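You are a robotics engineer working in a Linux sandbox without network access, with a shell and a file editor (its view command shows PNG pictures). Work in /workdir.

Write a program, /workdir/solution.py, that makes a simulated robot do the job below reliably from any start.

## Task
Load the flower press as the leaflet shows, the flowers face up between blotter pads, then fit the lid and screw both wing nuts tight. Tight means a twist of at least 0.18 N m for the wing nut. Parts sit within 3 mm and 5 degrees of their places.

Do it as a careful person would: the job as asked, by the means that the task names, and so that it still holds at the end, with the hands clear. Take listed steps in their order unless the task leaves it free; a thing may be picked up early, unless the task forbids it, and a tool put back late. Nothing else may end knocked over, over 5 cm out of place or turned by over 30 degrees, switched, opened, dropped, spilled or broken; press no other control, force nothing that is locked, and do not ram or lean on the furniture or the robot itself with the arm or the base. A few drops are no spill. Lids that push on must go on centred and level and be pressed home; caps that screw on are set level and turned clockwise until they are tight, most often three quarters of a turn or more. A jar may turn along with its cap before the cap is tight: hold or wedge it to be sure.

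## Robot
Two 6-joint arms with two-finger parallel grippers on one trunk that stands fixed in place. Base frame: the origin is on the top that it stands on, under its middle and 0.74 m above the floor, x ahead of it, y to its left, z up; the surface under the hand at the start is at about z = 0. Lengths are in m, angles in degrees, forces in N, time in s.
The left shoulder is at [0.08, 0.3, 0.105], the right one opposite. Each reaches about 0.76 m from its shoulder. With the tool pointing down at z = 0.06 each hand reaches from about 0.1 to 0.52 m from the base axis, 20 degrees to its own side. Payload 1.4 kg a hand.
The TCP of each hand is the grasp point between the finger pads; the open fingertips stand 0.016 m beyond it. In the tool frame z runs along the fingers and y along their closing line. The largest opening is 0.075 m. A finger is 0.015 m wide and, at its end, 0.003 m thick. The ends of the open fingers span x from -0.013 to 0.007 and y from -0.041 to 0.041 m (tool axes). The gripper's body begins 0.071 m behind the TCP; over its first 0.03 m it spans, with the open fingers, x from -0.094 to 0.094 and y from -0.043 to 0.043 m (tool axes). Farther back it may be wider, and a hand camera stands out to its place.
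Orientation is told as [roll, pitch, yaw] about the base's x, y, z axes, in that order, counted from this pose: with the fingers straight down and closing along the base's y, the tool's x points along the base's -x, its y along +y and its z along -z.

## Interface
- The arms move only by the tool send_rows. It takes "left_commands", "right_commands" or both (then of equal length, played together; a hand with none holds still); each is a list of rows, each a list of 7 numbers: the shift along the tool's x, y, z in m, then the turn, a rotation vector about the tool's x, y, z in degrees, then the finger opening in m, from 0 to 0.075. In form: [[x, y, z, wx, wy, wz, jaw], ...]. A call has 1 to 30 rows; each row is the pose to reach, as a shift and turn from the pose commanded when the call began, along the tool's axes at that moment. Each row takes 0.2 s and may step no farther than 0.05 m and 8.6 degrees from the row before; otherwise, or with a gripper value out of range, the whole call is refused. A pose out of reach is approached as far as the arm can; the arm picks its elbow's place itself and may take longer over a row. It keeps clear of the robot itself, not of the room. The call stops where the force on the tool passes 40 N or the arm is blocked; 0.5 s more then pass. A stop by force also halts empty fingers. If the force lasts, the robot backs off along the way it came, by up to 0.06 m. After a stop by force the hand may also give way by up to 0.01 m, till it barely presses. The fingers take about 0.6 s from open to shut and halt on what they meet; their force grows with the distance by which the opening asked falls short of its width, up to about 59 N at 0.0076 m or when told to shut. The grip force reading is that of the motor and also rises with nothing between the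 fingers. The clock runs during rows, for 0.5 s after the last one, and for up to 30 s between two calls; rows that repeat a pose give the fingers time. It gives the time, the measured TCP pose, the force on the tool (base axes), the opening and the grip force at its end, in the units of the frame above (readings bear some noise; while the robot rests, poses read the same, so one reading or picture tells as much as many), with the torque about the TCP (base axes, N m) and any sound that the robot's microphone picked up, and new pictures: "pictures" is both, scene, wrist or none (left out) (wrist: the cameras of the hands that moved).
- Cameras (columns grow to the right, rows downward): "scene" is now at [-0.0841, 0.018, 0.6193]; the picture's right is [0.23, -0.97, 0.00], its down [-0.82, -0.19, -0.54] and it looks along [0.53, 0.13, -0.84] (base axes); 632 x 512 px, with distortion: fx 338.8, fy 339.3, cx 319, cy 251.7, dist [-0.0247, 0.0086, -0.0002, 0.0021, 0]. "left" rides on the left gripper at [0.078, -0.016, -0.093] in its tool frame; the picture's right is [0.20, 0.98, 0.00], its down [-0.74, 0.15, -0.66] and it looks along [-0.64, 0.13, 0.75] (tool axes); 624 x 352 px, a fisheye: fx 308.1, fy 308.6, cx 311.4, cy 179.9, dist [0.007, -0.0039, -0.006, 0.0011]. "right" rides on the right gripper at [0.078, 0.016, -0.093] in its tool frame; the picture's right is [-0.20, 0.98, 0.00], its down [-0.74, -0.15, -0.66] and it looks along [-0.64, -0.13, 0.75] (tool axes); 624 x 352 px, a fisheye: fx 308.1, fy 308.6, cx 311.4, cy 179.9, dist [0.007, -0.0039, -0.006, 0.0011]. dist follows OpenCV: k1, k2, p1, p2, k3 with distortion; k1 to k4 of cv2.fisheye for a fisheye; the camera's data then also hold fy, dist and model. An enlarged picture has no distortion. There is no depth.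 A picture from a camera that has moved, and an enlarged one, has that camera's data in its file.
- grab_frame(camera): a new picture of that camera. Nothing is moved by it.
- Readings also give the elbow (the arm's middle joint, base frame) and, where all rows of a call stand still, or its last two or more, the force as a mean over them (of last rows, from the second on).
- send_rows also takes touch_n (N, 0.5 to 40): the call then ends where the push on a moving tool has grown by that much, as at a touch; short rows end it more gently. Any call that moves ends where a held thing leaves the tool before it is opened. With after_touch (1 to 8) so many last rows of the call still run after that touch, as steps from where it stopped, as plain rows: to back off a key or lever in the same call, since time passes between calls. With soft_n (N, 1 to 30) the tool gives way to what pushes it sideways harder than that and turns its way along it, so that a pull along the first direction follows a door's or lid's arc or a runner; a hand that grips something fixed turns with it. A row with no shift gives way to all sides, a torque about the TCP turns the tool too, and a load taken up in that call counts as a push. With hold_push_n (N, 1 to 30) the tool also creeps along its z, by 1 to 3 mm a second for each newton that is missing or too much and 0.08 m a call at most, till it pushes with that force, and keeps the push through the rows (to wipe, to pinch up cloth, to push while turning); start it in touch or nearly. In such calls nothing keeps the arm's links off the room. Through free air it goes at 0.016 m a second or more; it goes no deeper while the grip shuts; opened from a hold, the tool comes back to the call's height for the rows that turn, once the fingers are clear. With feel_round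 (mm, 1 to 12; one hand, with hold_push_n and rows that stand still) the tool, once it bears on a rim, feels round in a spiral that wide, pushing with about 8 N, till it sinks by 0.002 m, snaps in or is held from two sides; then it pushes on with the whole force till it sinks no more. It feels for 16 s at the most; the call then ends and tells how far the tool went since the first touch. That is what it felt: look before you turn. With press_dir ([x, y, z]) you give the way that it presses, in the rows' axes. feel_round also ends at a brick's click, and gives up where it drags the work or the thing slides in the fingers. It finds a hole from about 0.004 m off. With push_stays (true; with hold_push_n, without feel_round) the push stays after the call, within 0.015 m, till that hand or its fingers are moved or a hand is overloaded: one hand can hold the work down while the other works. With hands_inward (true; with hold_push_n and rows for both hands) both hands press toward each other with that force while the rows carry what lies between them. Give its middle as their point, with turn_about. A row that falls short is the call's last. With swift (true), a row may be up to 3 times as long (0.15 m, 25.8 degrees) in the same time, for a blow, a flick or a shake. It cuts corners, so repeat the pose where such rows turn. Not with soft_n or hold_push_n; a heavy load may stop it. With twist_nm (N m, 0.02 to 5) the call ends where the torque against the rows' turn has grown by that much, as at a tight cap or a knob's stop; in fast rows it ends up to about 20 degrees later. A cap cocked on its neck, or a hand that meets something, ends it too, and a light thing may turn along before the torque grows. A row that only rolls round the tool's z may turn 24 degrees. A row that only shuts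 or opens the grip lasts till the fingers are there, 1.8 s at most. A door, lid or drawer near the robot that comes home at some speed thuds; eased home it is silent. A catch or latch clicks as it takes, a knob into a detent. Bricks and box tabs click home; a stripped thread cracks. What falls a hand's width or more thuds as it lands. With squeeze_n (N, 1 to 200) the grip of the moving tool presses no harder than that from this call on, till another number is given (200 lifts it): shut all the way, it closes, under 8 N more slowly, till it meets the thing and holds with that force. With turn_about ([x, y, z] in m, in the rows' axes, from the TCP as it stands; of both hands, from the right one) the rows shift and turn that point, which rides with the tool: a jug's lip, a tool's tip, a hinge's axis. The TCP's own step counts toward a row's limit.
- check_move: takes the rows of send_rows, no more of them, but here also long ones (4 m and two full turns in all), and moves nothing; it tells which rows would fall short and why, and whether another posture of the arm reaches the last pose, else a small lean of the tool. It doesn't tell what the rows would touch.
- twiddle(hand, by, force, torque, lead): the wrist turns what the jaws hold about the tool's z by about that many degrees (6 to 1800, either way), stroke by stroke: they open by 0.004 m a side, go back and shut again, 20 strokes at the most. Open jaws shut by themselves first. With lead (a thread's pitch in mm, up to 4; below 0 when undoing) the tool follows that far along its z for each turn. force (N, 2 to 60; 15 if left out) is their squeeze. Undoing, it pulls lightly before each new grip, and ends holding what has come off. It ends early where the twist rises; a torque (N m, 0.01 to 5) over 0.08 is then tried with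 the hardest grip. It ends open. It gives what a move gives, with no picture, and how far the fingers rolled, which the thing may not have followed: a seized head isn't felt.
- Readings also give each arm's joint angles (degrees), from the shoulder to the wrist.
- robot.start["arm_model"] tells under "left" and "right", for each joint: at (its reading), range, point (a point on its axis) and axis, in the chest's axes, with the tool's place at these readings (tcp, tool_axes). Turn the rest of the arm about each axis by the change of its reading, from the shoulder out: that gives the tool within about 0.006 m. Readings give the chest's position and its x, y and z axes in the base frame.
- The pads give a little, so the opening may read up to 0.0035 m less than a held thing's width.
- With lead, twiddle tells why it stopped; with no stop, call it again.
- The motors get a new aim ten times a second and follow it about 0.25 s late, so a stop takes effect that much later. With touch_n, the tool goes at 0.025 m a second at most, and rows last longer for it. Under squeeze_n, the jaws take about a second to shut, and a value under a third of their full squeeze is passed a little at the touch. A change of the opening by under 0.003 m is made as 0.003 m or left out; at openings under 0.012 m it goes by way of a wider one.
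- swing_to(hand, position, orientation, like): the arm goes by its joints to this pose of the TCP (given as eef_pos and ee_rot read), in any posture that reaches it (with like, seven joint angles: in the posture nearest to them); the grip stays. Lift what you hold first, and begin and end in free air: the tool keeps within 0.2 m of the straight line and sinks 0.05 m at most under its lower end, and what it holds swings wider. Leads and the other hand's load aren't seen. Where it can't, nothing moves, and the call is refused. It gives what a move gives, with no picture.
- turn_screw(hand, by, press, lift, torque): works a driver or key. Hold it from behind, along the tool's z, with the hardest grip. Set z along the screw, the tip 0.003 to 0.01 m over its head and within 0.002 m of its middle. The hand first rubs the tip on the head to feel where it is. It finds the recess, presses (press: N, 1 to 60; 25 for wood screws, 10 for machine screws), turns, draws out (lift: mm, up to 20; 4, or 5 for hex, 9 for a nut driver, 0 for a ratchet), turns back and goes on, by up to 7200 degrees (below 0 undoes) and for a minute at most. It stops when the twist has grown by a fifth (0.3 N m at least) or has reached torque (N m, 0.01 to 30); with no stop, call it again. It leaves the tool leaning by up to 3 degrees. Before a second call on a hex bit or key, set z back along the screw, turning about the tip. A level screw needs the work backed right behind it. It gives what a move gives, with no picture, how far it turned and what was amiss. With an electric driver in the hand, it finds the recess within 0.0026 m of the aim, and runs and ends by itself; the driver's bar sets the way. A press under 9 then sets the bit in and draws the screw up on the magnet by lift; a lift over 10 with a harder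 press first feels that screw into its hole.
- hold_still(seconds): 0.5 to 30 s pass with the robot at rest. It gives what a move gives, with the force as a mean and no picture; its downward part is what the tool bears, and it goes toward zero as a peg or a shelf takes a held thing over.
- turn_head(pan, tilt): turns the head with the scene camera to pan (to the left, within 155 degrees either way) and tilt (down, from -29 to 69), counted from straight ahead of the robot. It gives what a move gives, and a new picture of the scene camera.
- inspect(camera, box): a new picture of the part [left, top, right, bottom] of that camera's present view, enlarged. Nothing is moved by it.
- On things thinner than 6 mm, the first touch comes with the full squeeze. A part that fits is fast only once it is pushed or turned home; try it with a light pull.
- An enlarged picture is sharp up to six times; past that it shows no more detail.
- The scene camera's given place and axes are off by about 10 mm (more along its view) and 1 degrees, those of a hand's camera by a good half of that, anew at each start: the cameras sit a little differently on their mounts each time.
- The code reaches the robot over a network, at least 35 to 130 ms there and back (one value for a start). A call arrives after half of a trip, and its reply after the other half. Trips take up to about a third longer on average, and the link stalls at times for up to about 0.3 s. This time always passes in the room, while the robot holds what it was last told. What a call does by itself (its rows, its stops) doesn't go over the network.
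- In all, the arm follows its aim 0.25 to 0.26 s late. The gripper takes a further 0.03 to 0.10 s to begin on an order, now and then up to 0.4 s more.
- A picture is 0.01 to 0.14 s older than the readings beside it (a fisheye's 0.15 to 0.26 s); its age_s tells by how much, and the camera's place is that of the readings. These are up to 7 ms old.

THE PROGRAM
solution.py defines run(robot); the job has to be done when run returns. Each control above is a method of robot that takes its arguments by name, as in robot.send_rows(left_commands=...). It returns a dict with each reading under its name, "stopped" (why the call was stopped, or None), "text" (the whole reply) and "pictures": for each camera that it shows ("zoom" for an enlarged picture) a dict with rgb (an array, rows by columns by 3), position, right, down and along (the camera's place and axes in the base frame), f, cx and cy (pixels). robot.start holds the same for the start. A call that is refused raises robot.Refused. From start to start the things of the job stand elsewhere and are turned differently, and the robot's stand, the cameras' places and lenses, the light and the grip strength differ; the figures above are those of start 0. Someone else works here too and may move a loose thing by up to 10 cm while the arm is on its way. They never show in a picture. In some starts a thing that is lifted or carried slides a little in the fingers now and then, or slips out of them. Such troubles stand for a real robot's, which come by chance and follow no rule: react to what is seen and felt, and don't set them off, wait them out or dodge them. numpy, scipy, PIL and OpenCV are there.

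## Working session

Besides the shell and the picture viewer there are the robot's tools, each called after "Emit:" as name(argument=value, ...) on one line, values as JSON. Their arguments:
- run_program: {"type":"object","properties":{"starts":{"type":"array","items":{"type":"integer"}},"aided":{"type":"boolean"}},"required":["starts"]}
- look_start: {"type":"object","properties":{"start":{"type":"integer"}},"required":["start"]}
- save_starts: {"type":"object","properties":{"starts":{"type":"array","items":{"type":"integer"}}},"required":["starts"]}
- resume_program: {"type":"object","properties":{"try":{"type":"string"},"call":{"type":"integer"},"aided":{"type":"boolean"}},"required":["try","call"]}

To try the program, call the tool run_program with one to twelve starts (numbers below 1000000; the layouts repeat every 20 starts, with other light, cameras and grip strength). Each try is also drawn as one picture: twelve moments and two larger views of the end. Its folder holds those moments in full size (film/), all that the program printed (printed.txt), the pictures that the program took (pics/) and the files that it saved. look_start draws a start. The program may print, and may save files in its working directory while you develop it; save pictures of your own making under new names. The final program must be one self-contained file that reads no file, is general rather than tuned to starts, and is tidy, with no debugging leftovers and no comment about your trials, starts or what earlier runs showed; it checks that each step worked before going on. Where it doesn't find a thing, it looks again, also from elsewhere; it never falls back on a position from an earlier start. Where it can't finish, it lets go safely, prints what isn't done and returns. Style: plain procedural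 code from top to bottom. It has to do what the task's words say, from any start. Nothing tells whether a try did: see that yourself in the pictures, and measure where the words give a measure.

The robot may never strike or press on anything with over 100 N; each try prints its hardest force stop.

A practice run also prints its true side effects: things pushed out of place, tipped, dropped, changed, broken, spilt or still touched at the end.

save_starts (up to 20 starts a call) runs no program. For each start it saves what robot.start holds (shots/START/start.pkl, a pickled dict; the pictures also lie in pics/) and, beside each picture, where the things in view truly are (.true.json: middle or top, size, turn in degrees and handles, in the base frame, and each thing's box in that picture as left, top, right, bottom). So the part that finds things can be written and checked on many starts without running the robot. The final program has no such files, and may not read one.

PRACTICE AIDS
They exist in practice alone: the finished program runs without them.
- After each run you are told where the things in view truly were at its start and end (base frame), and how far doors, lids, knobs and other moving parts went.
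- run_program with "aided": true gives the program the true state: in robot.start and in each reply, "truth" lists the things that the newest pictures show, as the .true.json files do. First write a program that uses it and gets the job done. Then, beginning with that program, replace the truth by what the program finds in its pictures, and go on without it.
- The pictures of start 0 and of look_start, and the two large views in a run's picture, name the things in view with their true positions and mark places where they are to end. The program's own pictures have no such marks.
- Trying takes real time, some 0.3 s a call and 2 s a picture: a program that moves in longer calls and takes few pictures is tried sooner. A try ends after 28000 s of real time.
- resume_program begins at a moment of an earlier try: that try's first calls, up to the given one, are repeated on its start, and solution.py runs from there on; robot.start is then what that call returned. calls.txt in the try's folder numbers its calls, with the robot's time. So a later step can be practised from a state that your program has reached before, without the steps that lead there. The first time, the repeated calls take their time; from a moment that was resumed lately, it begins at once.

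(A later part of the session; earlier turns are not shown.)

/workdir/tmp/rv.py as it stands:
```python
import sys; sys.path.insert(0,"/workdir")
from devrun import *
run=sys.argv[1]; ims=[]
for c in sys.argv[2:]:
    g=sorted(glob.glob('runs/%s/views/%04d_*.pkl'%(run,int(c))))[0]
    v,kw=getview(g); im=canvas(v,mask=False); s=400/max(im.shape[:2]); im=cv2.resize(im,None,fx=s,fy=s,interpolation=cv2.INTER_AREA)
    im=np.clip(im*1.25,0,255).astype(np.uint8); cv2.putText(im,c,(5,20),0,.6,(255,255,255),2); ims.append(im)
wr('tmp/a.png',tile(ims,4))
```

```bash
cd /workdir && python3 tmp/rv.py 034_start14 261 263 && cp tmp/a.png tmp/a14.png; grep -v "glide" runs/034_start13/dbg.txt | cut -c1-190 | awk '/CHECKPOINT pink/{f=1} f' | head -150
```

```text
[313 749s] CHECKPOINT pink_313
[313 749s] grip cost 0.3 [0.02 0.01 8.5 ] tilt 0 yaw 89
[316 756s] take pad 1.00 165 [-1.12 -0.51  0.53 -0.07 -0.35 -0.1 ]
[316 756s] grip cost 0.3 [ 0.02 -0.04  8.5 ] tilt 0 yaw 89
[318 761s] width 0.0554 20.9
[321 774s] held pad 0.92 141 1 [ 0.57  0.25  0.31  0.07 -0.2   0.07]
[341 816s] first [ 0.19 -0.13  0.07 -0.08  0.07  0.06]
[342 817s] held pad 0.90 138 1 [-0.01 -0.01  0.01 -0.01  0.01  0.01]
[343 818s] down [-0.26  0.25 -0.71  0.02  0.17  0.06]
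[347 824s] press 1.00 58 [ 0.01  0.45  0.14 -0.08 -0.01  0.1 ]
[347 824s] on top pad 1.00 178 [ 0.78 -0.83  0.22 -0.3   0.15 -0.13]
[347 824s] CHECKPOINT pad51
[347 824s] grip cost 0.0 [-0.   0.   6.5] tilt 0 yaw -91
[349 827s] take lid 1.00 178 [ 0.83 -0.76  1.14  0.01 -0.11 -0.02]
[349 827s] grip cost 0.0 [ 0.   -0.01  6.5 ] tilt 0 yaw -91
[352 832s] width 0.0576 22.8
[354 837s] held lid 0.92 155 1 [ 0.36 -0.18 -0.25 -0.19  0.    0.09]
[356 842s] first [-0.37  0.42 -1.1   0.21  0.1  -0.07]
[357 843s] held lid 0.91 153 1 [ 0.    0.02 -0.01  0.02 -0.02  0.  ]
[358 846s] down [ 0.82 -0.57  0.26 -0.12 -0.26 -0.09]
[362 852s] press 1.00 58 [-0.23 -0.48  0.16 -0.08 -0.   -0.04]
[362 852s] on top lid 0.99 136 [-1.07  0.73  0.53 -0.08  0.17  0.04]
[362 852s] CHECKPOINT lid63
[364 854s] press 1.00 58 [-0.33  0.13  0.09 -0.07  0.   -0.05]
[364 854s] lid 0.97 [-1.06  0.76  0.38  0.04  0.06  0.06] slope -0.12
[364 854s] SCREW 1 87.5
[367 859s] nut 0.98 1.00 [-0.73 -1.45  0.54  0.32  0.09 69.11] [224.27 169.55   8.54] yaw 69
[367 859s] nut 0.98 1.00 [ 0.35 -0.2   0.04  0.04  0.12 -0.17] [224.63 169.35   8.04] yaw 69
[369 863s] nut 0.95 1.00 [-0.33 -1.82 -0.29  0.72 -0.32 69.33] [225.29 168.53   7.71] yaw 69
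[369 863s] nut 0.95 1.00 [ 0.06  0.18 -0.02  0.07  0.08  0.1 ] [225.35 168.71   7.98] yaw 69
[369 863s] grip left cost 0.1 lean 12
[372 868s] width 0.0138
[375 877s] nut 0.95 1.00 [-0.29  0.43 -0.26  0.09 -0.03  0.43] [335.06  36.94 117.89] yaw -154
[375 877s] bolt 1.00 29 [-0.34  0.84  0.  ]
[378 885s] sunk [ 0.17  0.03 -2.68] aim [ 0. -0.  0.] [0.0, -0.1, -0.1]
[379 886s]    seen 0.96 [ 0.26  0.15 -2.84]
[380 908s] turned True 160 z 93.2 0.0138 [1.8, -2.3, -0.4] [0.02, -0.05, 0.03] [333.36  33.61  95.21]
[381 910s]    miss [  1.86   1.05   0.61   0.33   0.37 157.8 ] turn 68
[384 916s] nut 0.97 1.00 [-3.71  0.82 -0.02 -0.06  0.18 -0.19] [330.85  34.87  92.69] yaw 46
[384 916s]    miss [3.91 0.48 0.6  0.04 0.26 0.07] turn 68
[386 918s] nut 0.97 1.00 [-0.26 -0.3  -0.04 -0.18  0.04 -0.04] [330.59  34.57  92.67] yaw 46
[386 918s]    miss [0.09 0.45 0.75 0.06 0.4  0.06] turn 68
[387 921s] width 0.0128
[388 947s] turned True 158 z 92.7 0.0128 [-0.9, 0.3, -0.2] [0.13, -0.02, 0.06] [334.24  34.9   94.63]
[389 948s]    miss [  0.97   1.07   0.75   1.33   0.26 179.9 ] turn 89
[392 954s] nut 0.98 1.00 [ -4.2   -0.93   0.02   0.29  -0.11 179.85] [330.63  34.54  92.29] yaw 68
[392 954s]    miss [4.17 1.38 1.29 0.09 0.14 0.37] turn 90
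[394 957s] nut 0.97 1.00 [ 0.19 -0.23 -0.1  -0.04  0.13 -0.01] [330.82  34.31  92.18] yaw 68
[394 957s]    miss [0.08 0.23 0.47 0.29 0.07 0.06] turn 90
[395 959s] width 0.0128
[396 986s] turned True 180 z 92.3 0.0128 [1.1, -0.4, -0.4] [0.0, -0.08, 0.04] [334.97  34.97  95.65]
[397 988s]    miss [  1.46   1.3    0.67   0.63   0.9  179.99] turn 89
[400 994s] nut 0.97 1.00 [ -4.46  -1.07  -0.01   0.25  -0.01 179.99] [331.12  34.54  91.76] yaw 68
[400 994s]    miss [4.69 1.12 0.03 0.02 0.08 0.11] turn 90
[402 996s] nut 0.97 1.00 [-0.07 -0.37 -0.04 -0.01  0.11  0.16] [331.06  34.17  91.74] yaw 68
[402 996s]    miss [0.31 0.16 0.39 0.11 0.05 0.21] turn 90
[403 999s] width 0.0128
[404 1030s] turned True 180 z 91.8 0.0128 [-1.2, 0.5, -0.5] [0.01, -0.11, 0.07] [334.68  35.14  94.77]
[405 1032s]    miss [  0.82   1.15   0.39   0.69   0.22 179.8 ] turn 90
[408 1038s] nut 0.97 1.00 [ -4.23  -1.52  -0.05   0.29   0.05 179.6 ] [331.    34.16  91.23] yaw 68
[408 1038s]    miss [3.96 1.46 0.11 0.31 0.01 0.4 ] turn 90
[410 1040s] nut 0.97 1.00 [-0.37 -0.54 -0.01  0.02  0.06  0.13] [330.63  33.61  91.27] yaw 68
[410 1040s]    miss [0.36 0.48 0.59 0.09 0.   0.21] turn 90
[411 1042s] width 0.0128
[412 1070s] turned True 180 z 91.3 0.0128 [2.4, -3.3, 1.8] [0.03, -0.09, 0.08] [334.88  33.92  93.36]
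[413 1072s]    miss [  1.74   1.62   0.46   0.58   0.34 179.67] turn 90
[416 1077s] nut 0.98 1.00 [ -4.55  -1.33   0.04   0.25  -0.   179.39] [331.2   33.46  90.81] yaw 68
[416 1077s]    miss [4.91 1.68 0.19 0.16 0.07 0.58] turn 90
[418 1080s] nut 0.97 1.00 [ 0.51  0.31 -0.01  0.02  0.07  0.36] [331.71  33.77  90.77] yaw 68
[418 1080s]    miss [0.88 0.38 0.22 0.25 0.22 0.15] turn 90
[419 1082s] width 0.0128
[420 1108s] turned True 180 z 90.8 0.0128 [-0.7, 0.1, -0.5] [0.03, -0.06, 0.04] [333.74  35.75  93.66]
[421 1110s]    miss [  0.43   0.57   0.37   0.49   0.22 179.78] turn 90
[424 1117s] nut 0.98 1.00 [ -2.73  -2.13   0.06   0.15  -0.07 179.52] [330.96  33.57  90.33] yaw 68
[424 1117s]    miss [2.39 0.96 0.26 0.09 0.13 0.31] turn 90
[426 1119s] nut 0.98 1.00 [-0.38 -0.45  0.03  0.07  0.09  0.06] [330.58  33.12  90.31] yaw 68
[426 1119s]    miss [0.39 0.36 0.   0.16 0.07 0.14] turn 90
[427 1122s] width 0.0128
[428 1151s] turned True 180 z 90.3 0.0128 [1.1, -0.8, -0.4] [0.06, -0.04, 0.07] [334.79  34.15  92.91]
[429 1152s]    miss [  1.7    1.71   0.02   0.76   0.54 179.66] turn 90
[432 1158s] nut 0.98 1.00 [ -4.72  -1.73   0.16   0.05  -0.16 179.66] [330.9   33.27  89.94] yaw 68
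[432 1158s]    miss [4.24 1.79 2.15 0.23 0.22 0.31] turn 90
[434 1161s] nut 0.98 1.00 [-0.18 -0.2   0.12  0.15 -0.03  0.08] [330.73  33.07  89.9 ] yaw 68
[434 1161s]    miss [0.24 0.02 1.74 0.17 0.18 0.  ] turn 90
[436 1164s] nut 0.98 1.00 [-0.25 -0.47  0.11  0.13  0.01 -0.15] [330.47  32.6   89.89] yaw 68
[436 1164s]    miss [0.47 0.84 0.78 0.1  0.23 0.04] turn 90
[437 1167s] width 0.0128
[438 1204s] turned True 180 z 89.8 0.0128 [-2.7, 2.7, 0.5] [0.11, -0.02, 0.0] [332.21  35.46  91.64]
[439 1206s]    miss [  1.15   1.48   0.73   0.59   0.13 179.91] turn 90
[442 1212s] nut 0.99 1.00 [ -3.1   -2.82   0.21   0.26  -0.39 179.85] [329.75  33.29  89.49] yaw 68
[442 1212s]    miss [4.1  2.85 0.84 0.15 0.35 0.2 ] turn 90
[444 1215s] nut 0.98 1.00 [ 0.12 -0.67  0.17  0.15  0.04 -0.25] [329.87  32.62  89.45] yaw 68
[444 1215s]    miss [0.35 0.02 0.14 0.1  0.15 0.23] turn 90
[445 1217s] width 0.0128
[446 1253s] turned True 180 z 89.3 0.0128 [1.3, -1.8, 0.0] [0.07, -0.06, -0.04] [334.79  33.94  91.97]
[447 1254s]    miss [  1.29   1.06   0.04   0.82   0.37 179.78] turn 89
[450 1260s] nut 0.99 1.00 [  -4.86   -1.52    0.17   -0.17    0.22 -179.87] [330.55  33.04  88.94] yaw 68
[450 1260s]    miss [4.49 2.03 0.36 0.08 0.17 0.11] turn 90
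[452 1263s] nut 0.98 1.00 [ 0.11 -0.08  0.12  0.11  0.09  0.  ] [330.66  32.96  88.9 ] yaw 68
[452 1263s]    miss [0.02 0.18 0.81 0.08 0.13 0.16] turn 90
[453 1266s] width 0.0128
[454 1304s] turned True 180 z 88.8 0.0128 [0.0, -0.7, 0.0] [0.1, -0.04, 0.05] [335.21  34.76  92.25]
[455 1305s]    miss [  0.93   0.94   0.85   0.48   0.23 179.86] turn 89
[458 1312s] nut 0.99 1.00 [ -5.29  -2.74   0.23   0.21  -0.3  179.93] [330.29  32.4   88.51] yaw 68
[458 1312s]    miss [4.47 2.66 1.65 0.25 0.2  0.16] turn 90
[460 1314s] nut 0.98 1.00 [0.5  0.61 0.16 0.19 0.11 0.04] [330.79  33.01  88.44] yaw 68
[460 1314s]    miss [0.18 0.75 1.23 0.23 0.13 0.02] turn 90
[462 1317s] nut 0.98 1.00 [-0.43 -0.67  0.14  0.1   0.08 -0.06] [330.36  32.34  88.42] yaw 68
[462 1317s]    miss [0.51 1.21 0.35 0.05 0.14 0.17] turn 90
[463 1320s] width 0.0128
[464 1356s] turned True 180 z 88.3 0.0128 [0.3, -1.3, -0.3] [0.03, -0.12, 0.12] [334.27  33.45  90.74]
[465 1357s]    miss [  1.81   1.72   0.15   0.78   0.35 179.89] turn 89
[468 1363s] nut 0.98 1.00 [ -5.08  -2.31   0.16   0.14  -0.25 179.59] [330.51  32.47  87.94] yaw 68
[468 1363s]    miss [4.73 1.79 1.46 0.24 0.21 0.49] turn 90
[470 1366s] nut 0.98 1.00 [ 0.35  0.15  0.15  0.19 -0.01  0.06] [330.86  32.62  87.93] yaw 68
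[470 1366s]    miss [0.4  0.29 0.04 0.05 0.01 0.04] turn 90
[471 1368s] width 0.0128
[472 1406s] turned True 180 z 87.8 0.0128 [-0.5, -1.0, 0.5] [0.1, -0.03, 0.0] [334.01  35.22  90.55]
[474 1416s] CHECKPOINT nut_474
[476 1419s] press 1.00 59 [-0.45 -0.59  0.32 -0.1  -0.01 -0.62]
[476 1419s] lid 0.99 [-0.15  0.52  3.01  2.16  0.25  0.05] slope -6.25
[476 1419s] SCREW -1 87.5
[479 1424s] nut 0.98 1.00 [  0.89  -2.38  -0.5    0.41   0.22 108.97] [223.89  68.62   7.5 ] yaw 109
[479 1424s] nut 0.97 1.00 [-0.24  0.29 -0.03  0.09  0.16  0.07] [223.65  68.91   7.97] yaw 109
[481 1427s] nut 0.96 1.00 [  1.41  -0.93   0.01   0.56  -0.32 109.55] [224.06  68.98   8.01] yaw 110
[481 1427s] nut 0.96 1.00 [ 0.01 -0.05 -0.    0.04  0.03  0.03] [224.07  68.93   8.  ] yaw 110
[481 1427s] grip left cost 0.0 lean 12
[484 1433s] width 0.0138
[487 1445s] nut 0.94 1.00 [-0.45  0.54 -0.12  0.4   0.48  0.25] [334.83 201.46 112.07] yaw -110
[487 1446s] bolt 0.72 21 [-0.71  0.57  0.  ]
[490 1456s] sunk [-1.05  0.3  -3.38] aim [0. 0. 0.] [0.4, -0.2, 0.9]
[491 1457s]    seen 0.97 [-1.3   0.07 -3.24]
[492 1492s] turned True 180 z 92.8 0.0138 [-0.9, 0.3, -1.5] [0.07, 0.03, 0.0] [335.73 199.4   94.83]
[493 1496s]    miss [  1.88   1.01   0.61   0.18   0.5  158.85] turn 69
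[496 1503s] nut 0.96 1.00 [-2.86  0.02  0.28  0.09 -0.04 -2.72] [333.94 200.13  92.55] yaw 69
[496 1503s]    miss [2.28 0.06 0.21 0.03 0.04 2.64] turn 66
[498 1506s] nut 0.95 0.94 [ 0.05  0.34  0.28  0.08 -0.04  0.17] [333.98 200.47  92.54] yaw 69
[498 1506s]    miss [0.43 0.88 0.73 0.06 0.1  0.14] turn 66
[499 1508s] width 0.0128
[500 1549s] turned True 157 z 92.3 0.0128 [1.2, 0.5, -0.5] [0.05, 0.05, 0.07] [336.28 200.6   95.72]
[501 1553s]    miss [  0.51   1.41   0.88   0.72   0.09 179.99] turn 90
[504 1562s] nut 0.96 0.98 [ -2.12  -1.35   0.31  -0.19  -0.26 178.93] [334.34 199.65  92.13] yaw 92
[504 1562s]    miss [1.8  1.4  0.28 0.05 0.   0.99] turn 89
[505 1565s] width 0.013
[506 1603s] turned True 180 z 91.8 0.013 [-0.4, -1.1, -0.3] [0.05, 0.04, 0.06] [334.11 199.29  94.65]
[507 1607s]    miss [  1.03   3.31   0.21   0.07   0.41 179.07] turn 89
[510 1614s] nut 0.96 1.00 [ -0.82  -2.14   0.31  -0.26  -0.19 177.88] [334.13 199.55  91.64] yaw 90
[510 1614s]    miss [0.4  2.24 0.34 0.04 0.19 2.08] turn 88
[512 1617s] nut 0.96 0.94 [-0.51 -0.29  0.32  0.19 -0.02  0.39] [333.62 199.26  91.65] yaw 90
[512 1617s]    miss [0.67 0.17 1.35 0.01 0.07 0.33] turn 88
```

View /workdir/tmp/a14.png

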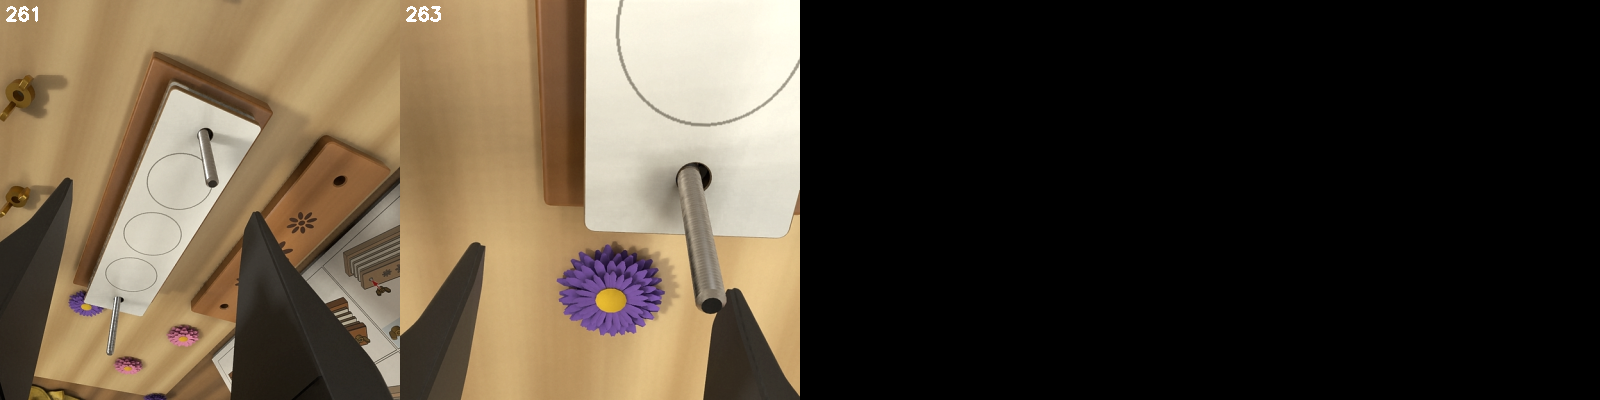

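```bash
cd /workdir && grep -v -E "glide|miss \[|^\[[0-9]+ [0-9]+s\] nut 0" runs/034_start13/dbg.txt | cut -c1-230 | awk '/CHECKPOINT nut_474/{f=1} f' | head -70; cat src/80_nuts.py
```

```text
[474 1416s] CHECKPOINT nut_474
[476 1419s] press 1.00 59 [-0.45 -0.59  0.32 -0.1  -0.01 -0.62]
[476 1419s] lid 0.99 [-0.15  0.52  3.01  2.16  0.25  0.05] slope -6.25
[476 1419s] SCREW -1 87.5
[481 1427s] grip left cost 0.0 lean 12
[484 1433s] width 0.0138
[487 1446s] bolt 0.72 21 [-0.71  0.57  0.  ]
[490 1456s] sunk [-1.05  0.3  -3.38] aim [0. 0. 0.] [0.4, -0.2, 0.9]
[491 1457s]    seen 0.97 [-1.3   0.07 -3.24]
[492 1492s] turned True 180 z 92.8 0.0138 [-0.9, 0.3, -1.5] [0.07, 0.03, 0.0] [335.73 199.4   94.83]
[499 1508s] width 0.0128
[500 1549s] turned True 157 z 92.3 0.0128 [1.2, 0.5, -0.5] [0.05, 0.05, 0.07] [336.28 200.6   95.72]
[505 1565s] width 0.013
[506 1603s] turned True 180 z 91.8 0.013 [-0.4, -1.1, -0.3] [0.05, 0.04, 0.06] [334.11 199.29  94.65]
[515 1622s] width 0.0128
[516 1668s] turned True 178 z 91.3 0.0128 [-0.6, 1.0, -0.8] [0.08, 0.03, 0.09] [335.61 200.54  94.8 ]
[523 1697s] width 0.0128
[524 1753s] turned True 180 z 90.8 0.0128 [-0.5, 1.7, 0.1] [0.03, 0.04, 0.01] [335.59 199.8   94.23]
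[535 1813s] width 0.0128
[536 1878s] turned True 179 z 90.3 0.0128 [0.5, -1.1, 0.0] [0.05, 0.0, 0.09] [336.33 200.46  92.93]
[543 1929s] width 0.013
[544 1981s] turned True 179 z 89.8 0.0128 [-0.6, -0.2, -0.5] [0.05, -0.05, 0.09] [336.54 200.35  92.62]
[551 2027s] width 0.013
[552 2089s] turned True 180 z 89.3 0.013 [0.5, -0.4, 0.2] [0.02, 0.06, 0.03] [334.77 200.83  92.31]
[557 2125s] width 0.013
[558 2182s] turned True 181 z 88.8 0.013 [1.0, -0.3, 0.9] [0.12, 0.08, 0.02] [333.82 199.3   90.38]
[565 2201s] width 0.0128
[566 2207s] !! call 566 send_rows stopped in row 3 (left hand): the torque grew by the amount asked; the commanded pose is now the measured one []
[566 2207s] turned False 179 z 88.3 0.0128 [0.0, -0.6, 1.2] [-0.04, 0.1, -0.13] [334.73 200.64  91.18]
[571 2221s] width 0.013
[574 2280s] turned True 168 z 88.3 0.013 [-1.7, -0.2, -0.2] [0.07, 0.04, 0.06] [335.57 199.36  89.71]
[579 2297s] width 0.013
[580 2303s] !! call 580 send_rows stopped in row 3 (left hand): the torque grew by the amount asked; the commanded pose is now the measured one []
[580 2303s] turned False 181 z 87.8 0.013 [0.7, 0.3, -0.5] [-0.03, 0.06, -0.15] [337.26 201.59  91.55]
[587 2316s] width 0.0128
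[590 2383s] turned True 173 z 87.8 0.013 [-1.8, 0.8, 0.1] [-0.11, 0.06, 0.07] [337.68 199.87  90.37]
[592 2389s] CHECKPOINT nut_592
[594 2393s] TRUE after -1 z 87.3 False  base [0.325, 0.12] -92.0 pi-6,-74t180 pi-12,48t46 [-1,0 z27] pu69,47t47 ye-47,0 ye-2,0 ye45,1 [-1,0 z42] pu34,-35 pu48,-1 [-1,1 z57] pi48,0 [1,1 z72] [1,0 z81] NUT1 z95 173
[596 2398s] press 0.88 52 [-1.    0.38  0.3  -0.11  0.05 -1.66]
[596 2398s] lid 0.94 [-0.47  0.04  1.39  0.51  0.19 -0.35] slope -1.46
[596 2398s] ROUND 1 rise 0.00
[596 2398s] SCREW 1 87.0
[604 2414s] width 0.0128
[605 2416s] TRUE .grip  base [0.325, 0.12] -92.0 pi-6,-74t180 pi-12,48t45 [-1,-1 z27] pu69,47t44 ye-47,0 ye-2,0 ye45,0 [-1,0 z42] pu34,-36 pu48,-1 [-1,1 z57] pi48,0 [1,1 z72] [1,0 z81] NUT1 z95 172
[608 2462s] turned True 192 z 87.3 0.013 [-4.8, 3.1, 0.1] [0.31, 0.05, 0.03] [328.85  33.68  88.76]
[610 2467s] TRUE .turn  base [0.325, 0.12] -92.0 pi-6,-74t180 pi-12,48t43 [-1,-1 z27] pu69,47t43 ye-47,0 ye-2,-1 ye45,0 [-1,0 z42] pu34,-36t1 pu48,-1 [-1,1 z57] pi48,0t1 [1,0 z72] [1,-1 z81] NUT1 z95 341
[611 2470s] CHECKPOINT nut_611
[612 2471s] TRUE after 1 z 86.7 False  base [0.325, 0.12] -92.0 pi-6,-74t180 pi-12,48t43 [-1,-1 z27] pu69,47t43 ye-47,0 ye-2,-1 ye45,0 [-1,0 z42] pu34,-36t1 pu48,-1 [-1,1 z57] pi48,0t1 [1,0 z72] [1,-1 z81] NUT1 z95 341
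[614 2474s] press 0.88 51 [-0.28 -0.47  0.19 -0.07  0.01 -0.24]
[614 2474s] lid 0.94 [-1.01 -0.09  1.23  0.51  0.05  0.26] slope -1.46
[614 2474s] ROUND -1 rise -0.00
[614 2474s] SCREW -1 87.0
[620 2487s] width 0.013
[621 2488s] TRUE .grip  base [0.325, 0.12] -93.0 pi-5,-74t180 pu69,49t42 pi-13,48t43 [-1,-1 z27] ye-47,0 ye-2,0 ye45,0 [-1,0 z42] pu35,-35t1 pu48,0 [-1,1 z57] pi48,1 [1,0 z72] [1,-1 z81] NUT1 z95 341
[624 2549s] turned True 180 z 87.3 0.013 [-2.5, 0.0, -1.0] [0.2, 0.06, 0.08] [338.39 199.16  89.75]
[626 2555s] TRUE .turn  base [0.325, 0.12] -93.0 pi-5,-74t180 pi-13,48t42 pu68,50t41 [-1,0 z27] ye-47,1 ye-2,0 ye45,0 [-1,0 z42] pu36,-35 pu48,0 [-1,1 z57] pi48,1 [1,1 z72] [1,0 z81] NUT1 z95 341
[627 2557s] CHECKPOINT nut_627
[628 2558s] TRUE after -1 z 86.8 False  base [0.325, 0.12] -93.0 pi-5,-74t180 pi-13,48t42 pu68,50t41 [-1,0 z27] ye-47,1 ye-2,0 ye45,0 [-1,0 z42] pu36,-35 pu48,0 [-1,1 z57] pi48,1 [1,1 z72] [1,0 z81] NUT1 z95 341
[630 2562s] press 0.88 51 [ 0.63  0.23  0.08 -0.08  0.03 -0.31]
[630 2562s] lid 0.94 [-0.41  0.08  0.88  0.28  0.06 -0.35] slope -0.80
[630 2562s] ROUND 1 rise 0.66
[630 2562s] SCREW 1 86.4
[636 2575s] width 0.0128
[637 2576s] TRUE .grip  base [0.325, 0.12] -93.0 pi-5,-74t180 pi-13,48t42 pu68,50t41 [-1,-1 z27] ye-47,1 ye-2,0 ye45,0 [-1,0 z42] pu36,-36 pu48,0 [-1,1 z57] pi48,1 [1,1 z72] [0,0 z81] NUT1 z95 341
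[639 2592s] !! call 639 send_rows stopped in row 8 (left hand): the torque grew by the amount asked; the commanded pose is now the measured one []
[639 2592s] turned False 180 z 86.7 0.0128 [1.5, 0.8, 2.6] [-0.19, -0.03, -0.12] [328.53  35.01  89.1 ]
[640 2593s] TRUE .stop  base [0.325, 0.12] -93.0 pi-5,-74t180 pi-13,49t41 pu68,50t40 [-1,0 z27] ye-47,1 ye-2,0 ye45,0 [-1,0 z42] pu36,-36 pu48,0 [-1,1 z57] pi48,1t1 [1,1 z71] [1,0 z80] NUT1 z94 308
[642 2601s]    push 3.5 yaw 11.5 0.0128 [-0.3, 0.1, 12.3] [-0.06, -0.21, 0.13] [328.35  34.1   88.33]
[643 2606s]    push 4.0 yaw 10.7 0.0128 [-1.5, 1.1, 12.8] [-0.07, -0.2, 0.11] [328.08  34.73  88.33]
[644 2611s]    push 4.5 yaw 9.6 0.0128 [-0.8, 0.8, 13.2] [-0.11, -0.25, 0.15] [327.85  34.98  88.33]
# ---------------------------------------------------------------- wing nuts

PITCH, BOLT_END_R, CHAMFER, CLEARANCE = 0.001, 0.002, 0.0018, 0.00045
NUT_LEAN, FLAT = 12 * DEG, 22.5 * DEG
NUT_TILTS = np.array([0, 90, 121]) * DEG
NUT_LOOSE = (0.006, 0.006, 0.003, 5 * DEG, 5 * DEG, 15 * DEG)
STANDING = (0.006, 0.006, 0.0003, 1 * DEG, 1 * DEG, 15 * DEG)
NUT_HELD = (0.002, 0.002, 0.001, 4 * DEG, 4 * DEG, 4 * DEG)
THREADED = (0.004, 0.004, 0.0005, 1 * DEG, 1 * DEG, 15 * DEG)
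STIFFNESS = 80.0
BEARERS = np.array([False, True, True, False, False, False])
# The wrist's reading at the twist asked for, its own friction included.
TIGHT = 0.18 + 0.12


def nut_view(arm, place):
    return hand_view(arm, box_corners(0.03, 0.03, -0.015, 0.022) + place)


def see_nut(view, T, spread, **options):
    fit = fit_nut(view, T, spread, **options)
    keep("nut", view, T0=T, T=fit.T)
    dbg("nut %.2f %.2f" % (fit.cover, fit.snug), mm(gap(fit.T, T)), mm(fit.T[:3, 3]), "yaw %.0f" % (heading(fit.T) / DEG))
    if fit.cover < 0.8 or fit.snug < 0.6:
        raise Mishap("the nut is not where it was")
    return fit.T


def see_loose_nut(arm, place):
    """Fits a nut that stands, or lies on its side, near a place."""
    view, floors = nut_view(arm, place), (BOARD_TOP, 0.0)
    near = spots(view, "brass", place, (0.025, 0.025), place[2] + 0.007, 0.009, 0.2)
    T = see_nut(view, pose(p=np.r_[near[0].p[:2], place[2]] if near else place), NUT_LOOSE, floors=floors, tilts=NUT_TILTS)
    z = min(floors, key=lambda z: abs(z - T[2, 3]))
    if T[2, 2] > np.cos(5 * DEG) and abs(z - T[2, 3]) < 0.004:
        T = see_nut(view, level(*T[:2, 3], z, heading(T)), STANDING)
    return T


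def is_lying(T):
    return T[2, 2] < 0.7


def nut_grip(arm, nut, T):
    """The way in which a hand takes a nut: best by its hub; a lying one by its wing tips, with a far lean."""
    if is_lying(T):
        place, back = apply(T, 0.0145 * UP), np.arctan2(-T[1, 2], -T[0, 2])
        tip_z = apply(T, np.vstack(nut_parts()))[:, 2].min() + 0.0008
        ways = [(back, SCOOP_LEAN, 0), (back + np.pi, -0.85 * SCOOP_LEAN, 0.5)]
    else:
        place, tip_z = T[:3, 3], T[2, 3] + 0.0015
        ways = [(heading(T) + quarter * 90 * DEG, lean, 2 * (quarter % 2) + 3 * abs(lean - NUT_LEAN))
                for quarter in range(4) for lean in np.arange(0, 25, 4) * DEG]
    points, options = obstacles(nut), []
    for yaw, lean, cost in ways:
        grip = hand_over(place, tip_z, yaw, lean)
        cost += 0.1 * abs(wrap(yaw - azimuth(arm, place))) + 2 * (arm is job.right) + 0.6 * failures_at(place, arm.name)
        options.append(Bag(T=grip, arm=arm, cost=cost + crowding(arm, grip, NUT_JAW, points)))
    return first_in_reach(arm, options, 4 * DEG)


def take_nut(nut):
    """Picks up a nut; gives the hand that holds it and its pose in that hand."""
    T, arm = level(*nut.p[:2], BOARD_TOP, azimuth(job.left, nut.p)), None
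    for looks in range(5):
        grip = min(filter(None, (nut_grip(hand, nut, T) for hand in job.arms)), key=lambda grip: grip.cost, default=None)
        if grip is None:
            raise Mishap("the nut lies out of reach")
        if grip.arm is arm and (looks == 4 or np.linalg.norm(gap(grip.T, tool(arm))[3:]) < 12 * DEG):
            break
        arm = grip.arm
        park(job.right if arm is job.left else job.left)
        travel(arm, above(arm, grip.T, 0.03), None if apart(tool(arm)[:3, 3], nut.p) > 0.05 else 0.08,
               exact=True, jaw=NUT_JAW)
        T = see_loose_nut(arm, np.r_[T[:2, 3], BOARD_TOP])
    dbg("grip", arm.name, "cost %.1f lean %.0f" % (grip.cost, tilt(grip.T) / DEG))
    approach(arm, grip.T, 0.0008, 0.014)
    grip_nut(arm)
    job.things = [thing for thing in job.things if thing is not nut]
    return arm, nut_in_hand(arm, T)


def grip_nut(arm):
    width = set_jaw(arm, 0.0, squeeze_n=200)
    dbg("width", width)
    if min(abs(width - 2 * HUB_R + 0.001), abs(width - 0.0322)) > 0.0025:
        raise Mishap("the nut was not gripped")


def nut_in_hand(arm, T):
    """The pose in the hand of a nut that the fingers have centred."""
    hold = inverse(tool(arm)) @ T
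    hold[1, 3] = 0
    return hold


def turned(T, place, angle):
    """The pose turned about the upright through a place."""
    R = spin(angle * UP)
    return pose(R @ T[:3, :3], place + R @ (T[:3, 3] - place))


def arc(T, place, angle, drift=np.zeros(3), step=7 * DEG):
    """Poses that turn the tool about the upright through a place, which drifts meanwhile."""
    count = int(abs(angle) / step) + 1
    return [nudged(turned(T, place, share * angle), np.r_[share * drift, 0, 0, 0])
            for share in np.arange(1, count + 1) / count]


def see_bolt(view, tip):
    """Where the tip of a bolt truly is, by its steel against the lid; None if it does not show."""
    away = unit((tip - view.T[:3, 3]) * [1, 1, 0])
    end = oval((0, 0, 0), BOLT_END_R, BOLT_END_R, 30, RED_ENDS, True)
    edges = [straight(-0.007 * UP, -0.002 * UP, side * np.cross(away, UP), RED_ENDS, 0.0005, -BOLT_R) for side in (-1, 1)]
    fit = fit_shape(view, pose(p=tip), np.vstack(edges + [end[unit(end[:, :3]) @ away > 0.6]]),
                    (0.003, 0.003, 1e-5, 1e-3, 1e-3, 1e-3), WIDE_SEARCH)
    dbg("bolt %.2f" % fit.share, fit.count, mm(fit.T[:3, 3] - tip))
    return fit.T[:3, 3] if fit.share > 0.6 and fit.count > 17 else None


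def sinking(offset):
    """How far a nut that is off the middle of a bolt sinks before it rests on the chamfer."""
    return CHAMFER * np.clip(1 - (offset - CLEARANCE) / (BOLT_R - BOLT_END_R), 0, 1)


def set_nut_on(side, hold):
    """Lowers the held nut on to a bolt till it finds the thread; gives its pose in the hand.

    The depth at which a try ends tells how far off it was, and so where to aim next.
    """
    arm, tip = job.left, bolt_tip(side)

    def over(place, turn):
        T = pose(p=place + 0.0012 * UP) @ inverse(hold)
        return turned(T, place, azimuth(arm, tip) + turn - facing(T))

    turn = next((turn for turn in np.arange(90, 0, -10) * DEG
                 if reach(arm, raised(over(tip, turn), 0.014), 4 * DEG) is not None), 0)
    travel(arm, above(arm, over(tip, turn), 0.013), step=0.025, exact=True)
    shifts = ground_grid((0, 0), 0.0025, 0.0025, 0, 0.0001)
    belief, low, off = np.exp(-0.5 * (shifts ** 2).sum(-1) / 0.0006 ** 2), None, np.zeros(3)
    for _ in range(12):
        view = nut_view(arm, (tool(arm) @ hold)[:3, 3])
        hold, seen = inverse(tool(arm)) @ see_nut(view, tool(arm) @ hold, NUT_HELD), see_bolt(view, tip)
        if seen is None and low is None:
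            raise Mishap("the bolt is not where it was")
        if seen is None and off[2] < -0.7 * CHAMFER:
            # The bolt has come up with the nut, which had caught the thread after all.
            move(arm, [low], 0.003)
            return hold
        tip = tip if seen is None else seen
        aim = tip + shifts.reshape(-1, 3)[cv2.GaussianBlur(belief, (0, 0), 3).argmax()]
        approach(arm, over(aim, turn), 0.0004, 0.009, hold[:3, 3], 0.005)
        move(arm, [raised(tool(arm), -0.007)], 0.002)
        low = tool(arm)
        dbg("sunk", mm((low @ hold)[:3, 3] - tip), "aim", mm(aim - tip), arm.reply["left_contact_force"])
        fit = fit_nut(nut_view(arm, tip), low @ hold, NUT_HELD)
        hold = inverse(low) @ fit.T if fit.cover > 0.8 else hold
        off = (low @ hold)[:3, 3] - tip
        dbg("   seen %.2f" % fit.cover, mm(off))
        if off[2] < -CHAMFER - 0.0004 and arm.width > 0.008:
            return hold
        offset = np.linalg.norm((shifts - off)[..., :2], axis=-1)
        belief *= 0.05 + np.exp(-0.5 * ((off[2] + sinking(offset)) / 0.0006) ** 2)
        belief *= 0.1 + ramp(offset, 0.0002, 0.0007)
        move(arm, [raised(low, 0.008), above(arm, over(tip, turn), 0.013)], 0.004, exact=True)
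    raise Mishap("the nut would not go on to its bolt")


def start_nut(side):
    """Fetches a nut and starts it on a bolt, or first stands it where the left hand can take its hub."""
    nut = find_thing("nut")
    try:
        arm, hold = take_nut(nut)
        if is_lying(tool(arm) @ hold):
            tip_over(arm, -1.3 * SCOOP_LEAN * np.sign(lean_of(tool(arm))), 0.016)
        elif arm is job.right or arm.width > 0.02:
            twist, way = heading(tool(arm) @ hold) - facing(tool(arm)), azimuth(job.left, free_place())
            put_aside(arm, lambda yaw: abs(wrap(yaw + twist - way, np.pi)))
        else:
            hold = set_nut_on(side, hold)
            T = tool(arm) @ hold
            job.nuts_on[side] = Bag(T=T, home=T[:3, 3], z=T[2, 3], grip_z=0.002, stiff=False, tight=False, missed=0)
            return hold
    except Mishap as mishap:
        dbg("MISHAP", mishap)
        job.failures += [(nut.p, arm.name) for arm in job.arms if not arm.parked]
        job.things = [thing for thing in job.things if thing is not nut]
        for arm in job.arms:
            if not arm.parked:
                put_aside(arm)
    return None


def bearing_down(arm, force):
    """By how much shoulder and elbow must be commanded on for the hand to press down with a force."""
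    T, places, axes = chain(arm, posture(arm))
    torque = -force * BEARERS * jacobian(T[:3, 3], places, axes)[2]
    return torque / STIFFNESS + lag_along(arm, np.sign(torque))


def turn_nut(nut, hold):
    """Turns the held nut clockwise as far as the arm can, or till it is tight, and lets it go.

    Near the lid the hand bears down, so that the press does not turn along.
    """
    arm, close = job.left, nut.z < job.top + (0.003 if nut.stiff else 0.0012)
    T, place = tool(arm), (tool(arm) @ hold)[:3, 3]
    angle = max(wrap(facing(T) - azimuth(arm, place)) + 90 * DEG, 25 * DEG)
    while angle > 0 and reach(arm, turned(T, place, -angle), 3 * DEG) is None:
        angle -= 3 * DEG
    drift = np.r_[(nut.home - place)[:2], -0.0005 - PITCH * angle / (2 * np.pi)]
    path = [posture_for(arm, goal) for goal in arc(T, place, -angle, drift, (5 if close else 7) * DEG)]
    commands, motor, _ = commands_for(arm, path)
    if close:
        down = arm.motor + bearing_down(arm, 7)
        commands = [np.where(BEARERS, down + q - posture(arm), command) for q, command in zip(path, commands)]
        play(arm, [down] * 2)
    free = send(arm, commands + [commands[-1]] * 2 + [motor + lag_along(arm, 0)], twist_nm=0.09)
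    dbg("turned", free, "%.0f" % (angle / DEG), "z %.1f" % (nut.z * 1000), arm.width, arm.reply["left_contact_force"], arm.reply["left_wrist_torque"], mm(apply(tool(arm), (0, 0, TIP))))
    nut.stiff = not free
    if nut.stiff:
        arm.command = read_pose(arm.reply, arm.name)
        nut.tight = close and wind_up(hold)
    nut.z -= PITCH * ((facing(T) - facing(tool(arm)) + 0.5) % (2 * np.pi) - 0.5) / (2 * np.pi)
    nut.T = level(*(tool(arm) @ hold)[:2, 3], nut.z, heading(tool(arm) @ hold))
    set_jaw(arm, WING_JAW)
    get_in_step(arm)


def wind_up(hold):
    """Bears down and winds the wrist up against the held nut in small steps; tells whether it got tight."""
    arm = job.left
    T, place, q0 = tool(arm), (tool(arm) @ hold)[:3, 3], posture(arm)
    down, lead, twists = arm.motor + bearing_down(arm, 8), 3.5 * DEG, [0.0, 0.0]
    play(arm, [down] * 3)
    while len(twists) < 16 and twists[-1] < TIGHT + 0.14 and min(twists[-2:]) < TIGHT + 0.03:
        q = reach(arm, turned(T, place, wrap(facing(tool(arm)) - facing(T)) - lead), 1.5 * DEG)
        if q is None:
            break
        play(arm, [down + q - q0] * 4)
        dbg("   push %.1f" % (lead / DEG), "yaw %.1f" % (facing(tool(arm)) / DEG), arm.width, arm.reply["left_contact_force"], arm.reply["left_wrist_torque"], mm(apply(tool(arm), (0, 0, TIP))))
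        twists.append(arm.reply["left_wrist_torque"][2])
        lead = min(lead + 0.5 * DEG, 5.5 * DEG)
    play(arm, [arm.motor + lag_along(arm, 0)] * 2)
    return twists[-1] >= TIGHT + 0.14 or min(twists[-2:]) >= TIGHT + 0.03


def grip_for_stroke(nut):
    """The pose, on two flats of the nut's eight-sided hub, from which the hand can turn farthest clockwise."""
    arm, place = job.left, nut.T[:3, 3]
    way, tip_z = azimuth(arm, place), max(nut.z, job.top - 0.0015) + nut.grip_z
    turns = wrap(heading(nut.T) + np.array([-FLAT, FLAT]) - way - 15 * DEG, np.pi) + 15 * DEG
    for turn in sorted(turns, reverse=True):
        grip = hand_over(place, tip_z, way + turn, NUT_LEAN)
        if reach(arm, raised(grip, 0.003), 2.5 * DEG) is not None:
            return grip
    raise Mishap("the nut lies out of reach")


def grip_on_bolt(nut):
    """Turns the open hand back round a nut and grips its hub; gives the nut's pose in the hand."""
    arm, tips = job.left, pose(p=(0, 0, TIP))
    for looks in range(5):
        place, grip = nut.T[:3, 3], grip_for_stroke(nut)
        miss = np.abs(gap(grip @ tips, tool(arm) @ tips))
        dbg("   miss", mm(miss), "turn %.0f" % (wrap(facing(grip) - azimuth(arm, place)) / DEG))
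        if looks and np.all(miss < np.array([0.002, 0.002, 0.001, 0.05, 0.05, 0.12]) * (0.8 + 0.2 * looks)):
            break
        back = wrap(facing(tool(arm)) - azimuth(arm, place)) - wrap(facing(grip) - azimuth(arm, place))
        move(arm, in_reach(arm, arc(raised(grip, 0.003), place, back))[::-1] + [grip], exact=True, jaw=WING_JAW)
        nut.T = see_nut(nut_view(arm, place), level(*place[:2], nut.z, heading(nut.T)), THREADED, floors=[nut.z])
    try:
        grip_nut(arm)
    except Mishap:
        nut.grip_z = max(0.0, nut.grip_z - 0.0008)
        raise
    return nut_in_hand(arm, nut.T)


def go_to_nut(side):
    """Brings the open hand down round a nut that sits on its bolt."""
    arm, nut, tip = job.left, job.nuts_on[side], bolt_tip(side)
    travel(arm, hand_over(tip, nut.z + 0.022, azimuth(arm, tip), NUT_LEAN), exact=True, jaw=WING_JAW)
    try:
        nut.T = see_nut(nut_view(arm, tip), level(*tip[:2], nut.z, 0), THREADED, floors=[nut.z])
    except Mishap:
        nut.missed += 1
        if nut.missed > 1:
            del job.nuts_on[side]
        raise
    nut.home, nut.missed = nut.T[:3, 3], 0
    move(arm, [hand_over(nut.home, nut.z + 0.007, azimuth(arm, tip), NUT_LEAN)], 0.008)


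def leave_nut(place):
    """Lifts the open hand off a nut, facing outward, as it reaches highest so."""
    arm = job.left
    T = raised(tool(arm), 0.005)
    way = arc(T, place, wrap(azimuth(arm, place) - facing(T)))
    move(arm, in_reach(arm, way) + way_up(arm, way[-1], job.travel_z))


def screw_down(side, z):
    """Works the nut of one bolt down to a height, or till it is tight; fetches it first if need be."""
    for attempt in attempts(10, "a wing nut could not be screwed down"):
        try:
            if attempt:
                look_at_press()
            if side in job.nuts_on:
                go_to_nut(side)
            else:
                job.wanted["nut"] = 2 - len(job.nuts_on)
                hold = start_nut(side)
                if hold is None:
                    continue
                turn_nut(job.nuts_on[side], hold)
            nut = job.nuts_on[side]
            for _ in attempts(40, "a wing nut is stuck on its bolt"):
                if nut.tight or nut.z < z:
                    return leave_nut(nut.T[:3, 3])
                turn_nut(nut, grip_on_bolt(nut))
        except Mishap as mishap:
            dbg("MISHAP", mishap)
            if job.left.jaw == 0:
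                set_jaw(job.left, WING_JAW)
            back_off(job.left)


def lid_slope():
    """Looks at the press; gives by how much the lid stands higher at one bolt than at the other."""
    fit = fit_top(look_at_press(), "lid")
    dbg("lid %.2f" % fit.share, mm(gap(fit.T, raised(job.press, job.stack))), "slope %.2f" % (2000 * BOLT_X * fit.T[2, 0]))
    return 2 * BOLT_X * fit.T[2, 0] * (fit.share > 0.6)


def add_nuts():
    """Screws both nuts down by turns, so that the lid stays level on the flowers, till both are tight."""
    job.travel_z, nuts, slopes = 0.14, job.nuts_on, []
    for side in (1, -1):
        slopes.append(lid_slope())
        screw_down(side, job.top + 0.001)
    for _ in attempts(28, "a wing nut turns on without getting tight"):
        slopes.append(lid_slope())
        rise = slopes[-1] - np.median(slopes[:3])
        side = max((end for end in nuts if not nuts[end].tight), key=lambda end: end * rise + 0.001 * (end != side))
        dbg("ROUND", side, "rise %.2f" % (rise * 1000))
        screw_down(side, nuts[side].z - 0.0003)
        if all(nut.tight for nut in nuts.values()):
            return
```

```bash
cd /workdir && ls runs/034_start13/views | awk -F_ '$1>=360' | tr '\n' ' ' | cut -c1-2500
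```

```text
0362_081_press.pkl 0364_082_press.pkl 0365_083_survey.pkl 0367_084_nut.pkl 0367_085_nut.pkl 0369_086_nut.pkl 0369_087_nut.pkl 0375_088_nut.pkl 0384_089_nut.pkl 0386_090_nut.pkl 0392_091_nut.pkl 0394_092_nut.pkl 0400_093_nut.pkl 0402_094_nut.pkl 0408_095_nut.pkl 0410_096_nut.pkl 0416_097_nut.pkl 0418_098_nut.pkl 0424_099_nut.pkl 0426_100_nut.pkl 0432_101_nut.pkl 0434_102_nut.pkl 0436_103_nut.pkl 0442_104_nut.pkl 0444_105_nut.pkl 0450_106_nut.pkl 0452_107_nut.pkl 0458_108_nut.pkl 0460_109_nut.pkl 0462_110_nut.pkl 0468_111_nut.pkl 0470_112_nut.pkl 0476_113_press.pkl 0477_114_survey.pkl 0479_115_nut.pkl 0479_116_nut.pkl 0481_117_nut.pkl 0481_118_nut.pkl 0487_119_nut.pkl 0496_120_nut.pkl 0498_121_nut.pkl 0504_122_nut.pkl 0510_123_nut.pkl 0512_124_nut.pkl 0514_125_nut.pkl 0520_126_nut.pkl 0522_127_nut.pkl 0528_128_nut.pkl 0530_129_nut.pkl 0532_130_nut.pkl 0534_131_nut.pkl 0540_132_nut.pkl 0542_133_nut.pkl 0548_134_nut.pkl 0550_135_nut.pkl 0556_136_nut.pkl 0562_137_nut.pkl 0564_138_nut.pkl 0570_139_nut.pkl 0578_140_nut.pkl 0584_141_nut.pkl 0586_142_nut.pkl 0594_143_side.pkl 0596_144_press.pkl 0598_145_nut.pkl 0601_146_nut.pkl 0603_147_nut.pkl 0612_148_side.pkl 0614_149_press.pkl 0616_150_nut.pkl 0619_151_nut.pkl 0628_152_side.pkl 0630_153_press.pkl 0632_154_nut.pkl 0635_155_nut.pkl 0653_156_side.pkl 0655_157_press.pkl 0657_158_nut.pkl 0660_159_nut.pkl 0662_160_nut.pkl 0677_161_side.pkl 0679_162_press.pkl 0679_163_nut.pkl 0679_164_nut.pkl 0681_165_side.pkl 
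```

```bash
cd /workdir && python3 tmp/rv.py 034_start13 347 364 476 487 496 544 594 596 2>&1 | tail -1; python3 tmp/rv.py 034_start13 347 364 476 487 496 542 594 596
```

```text
IndexError: list index out of range
```

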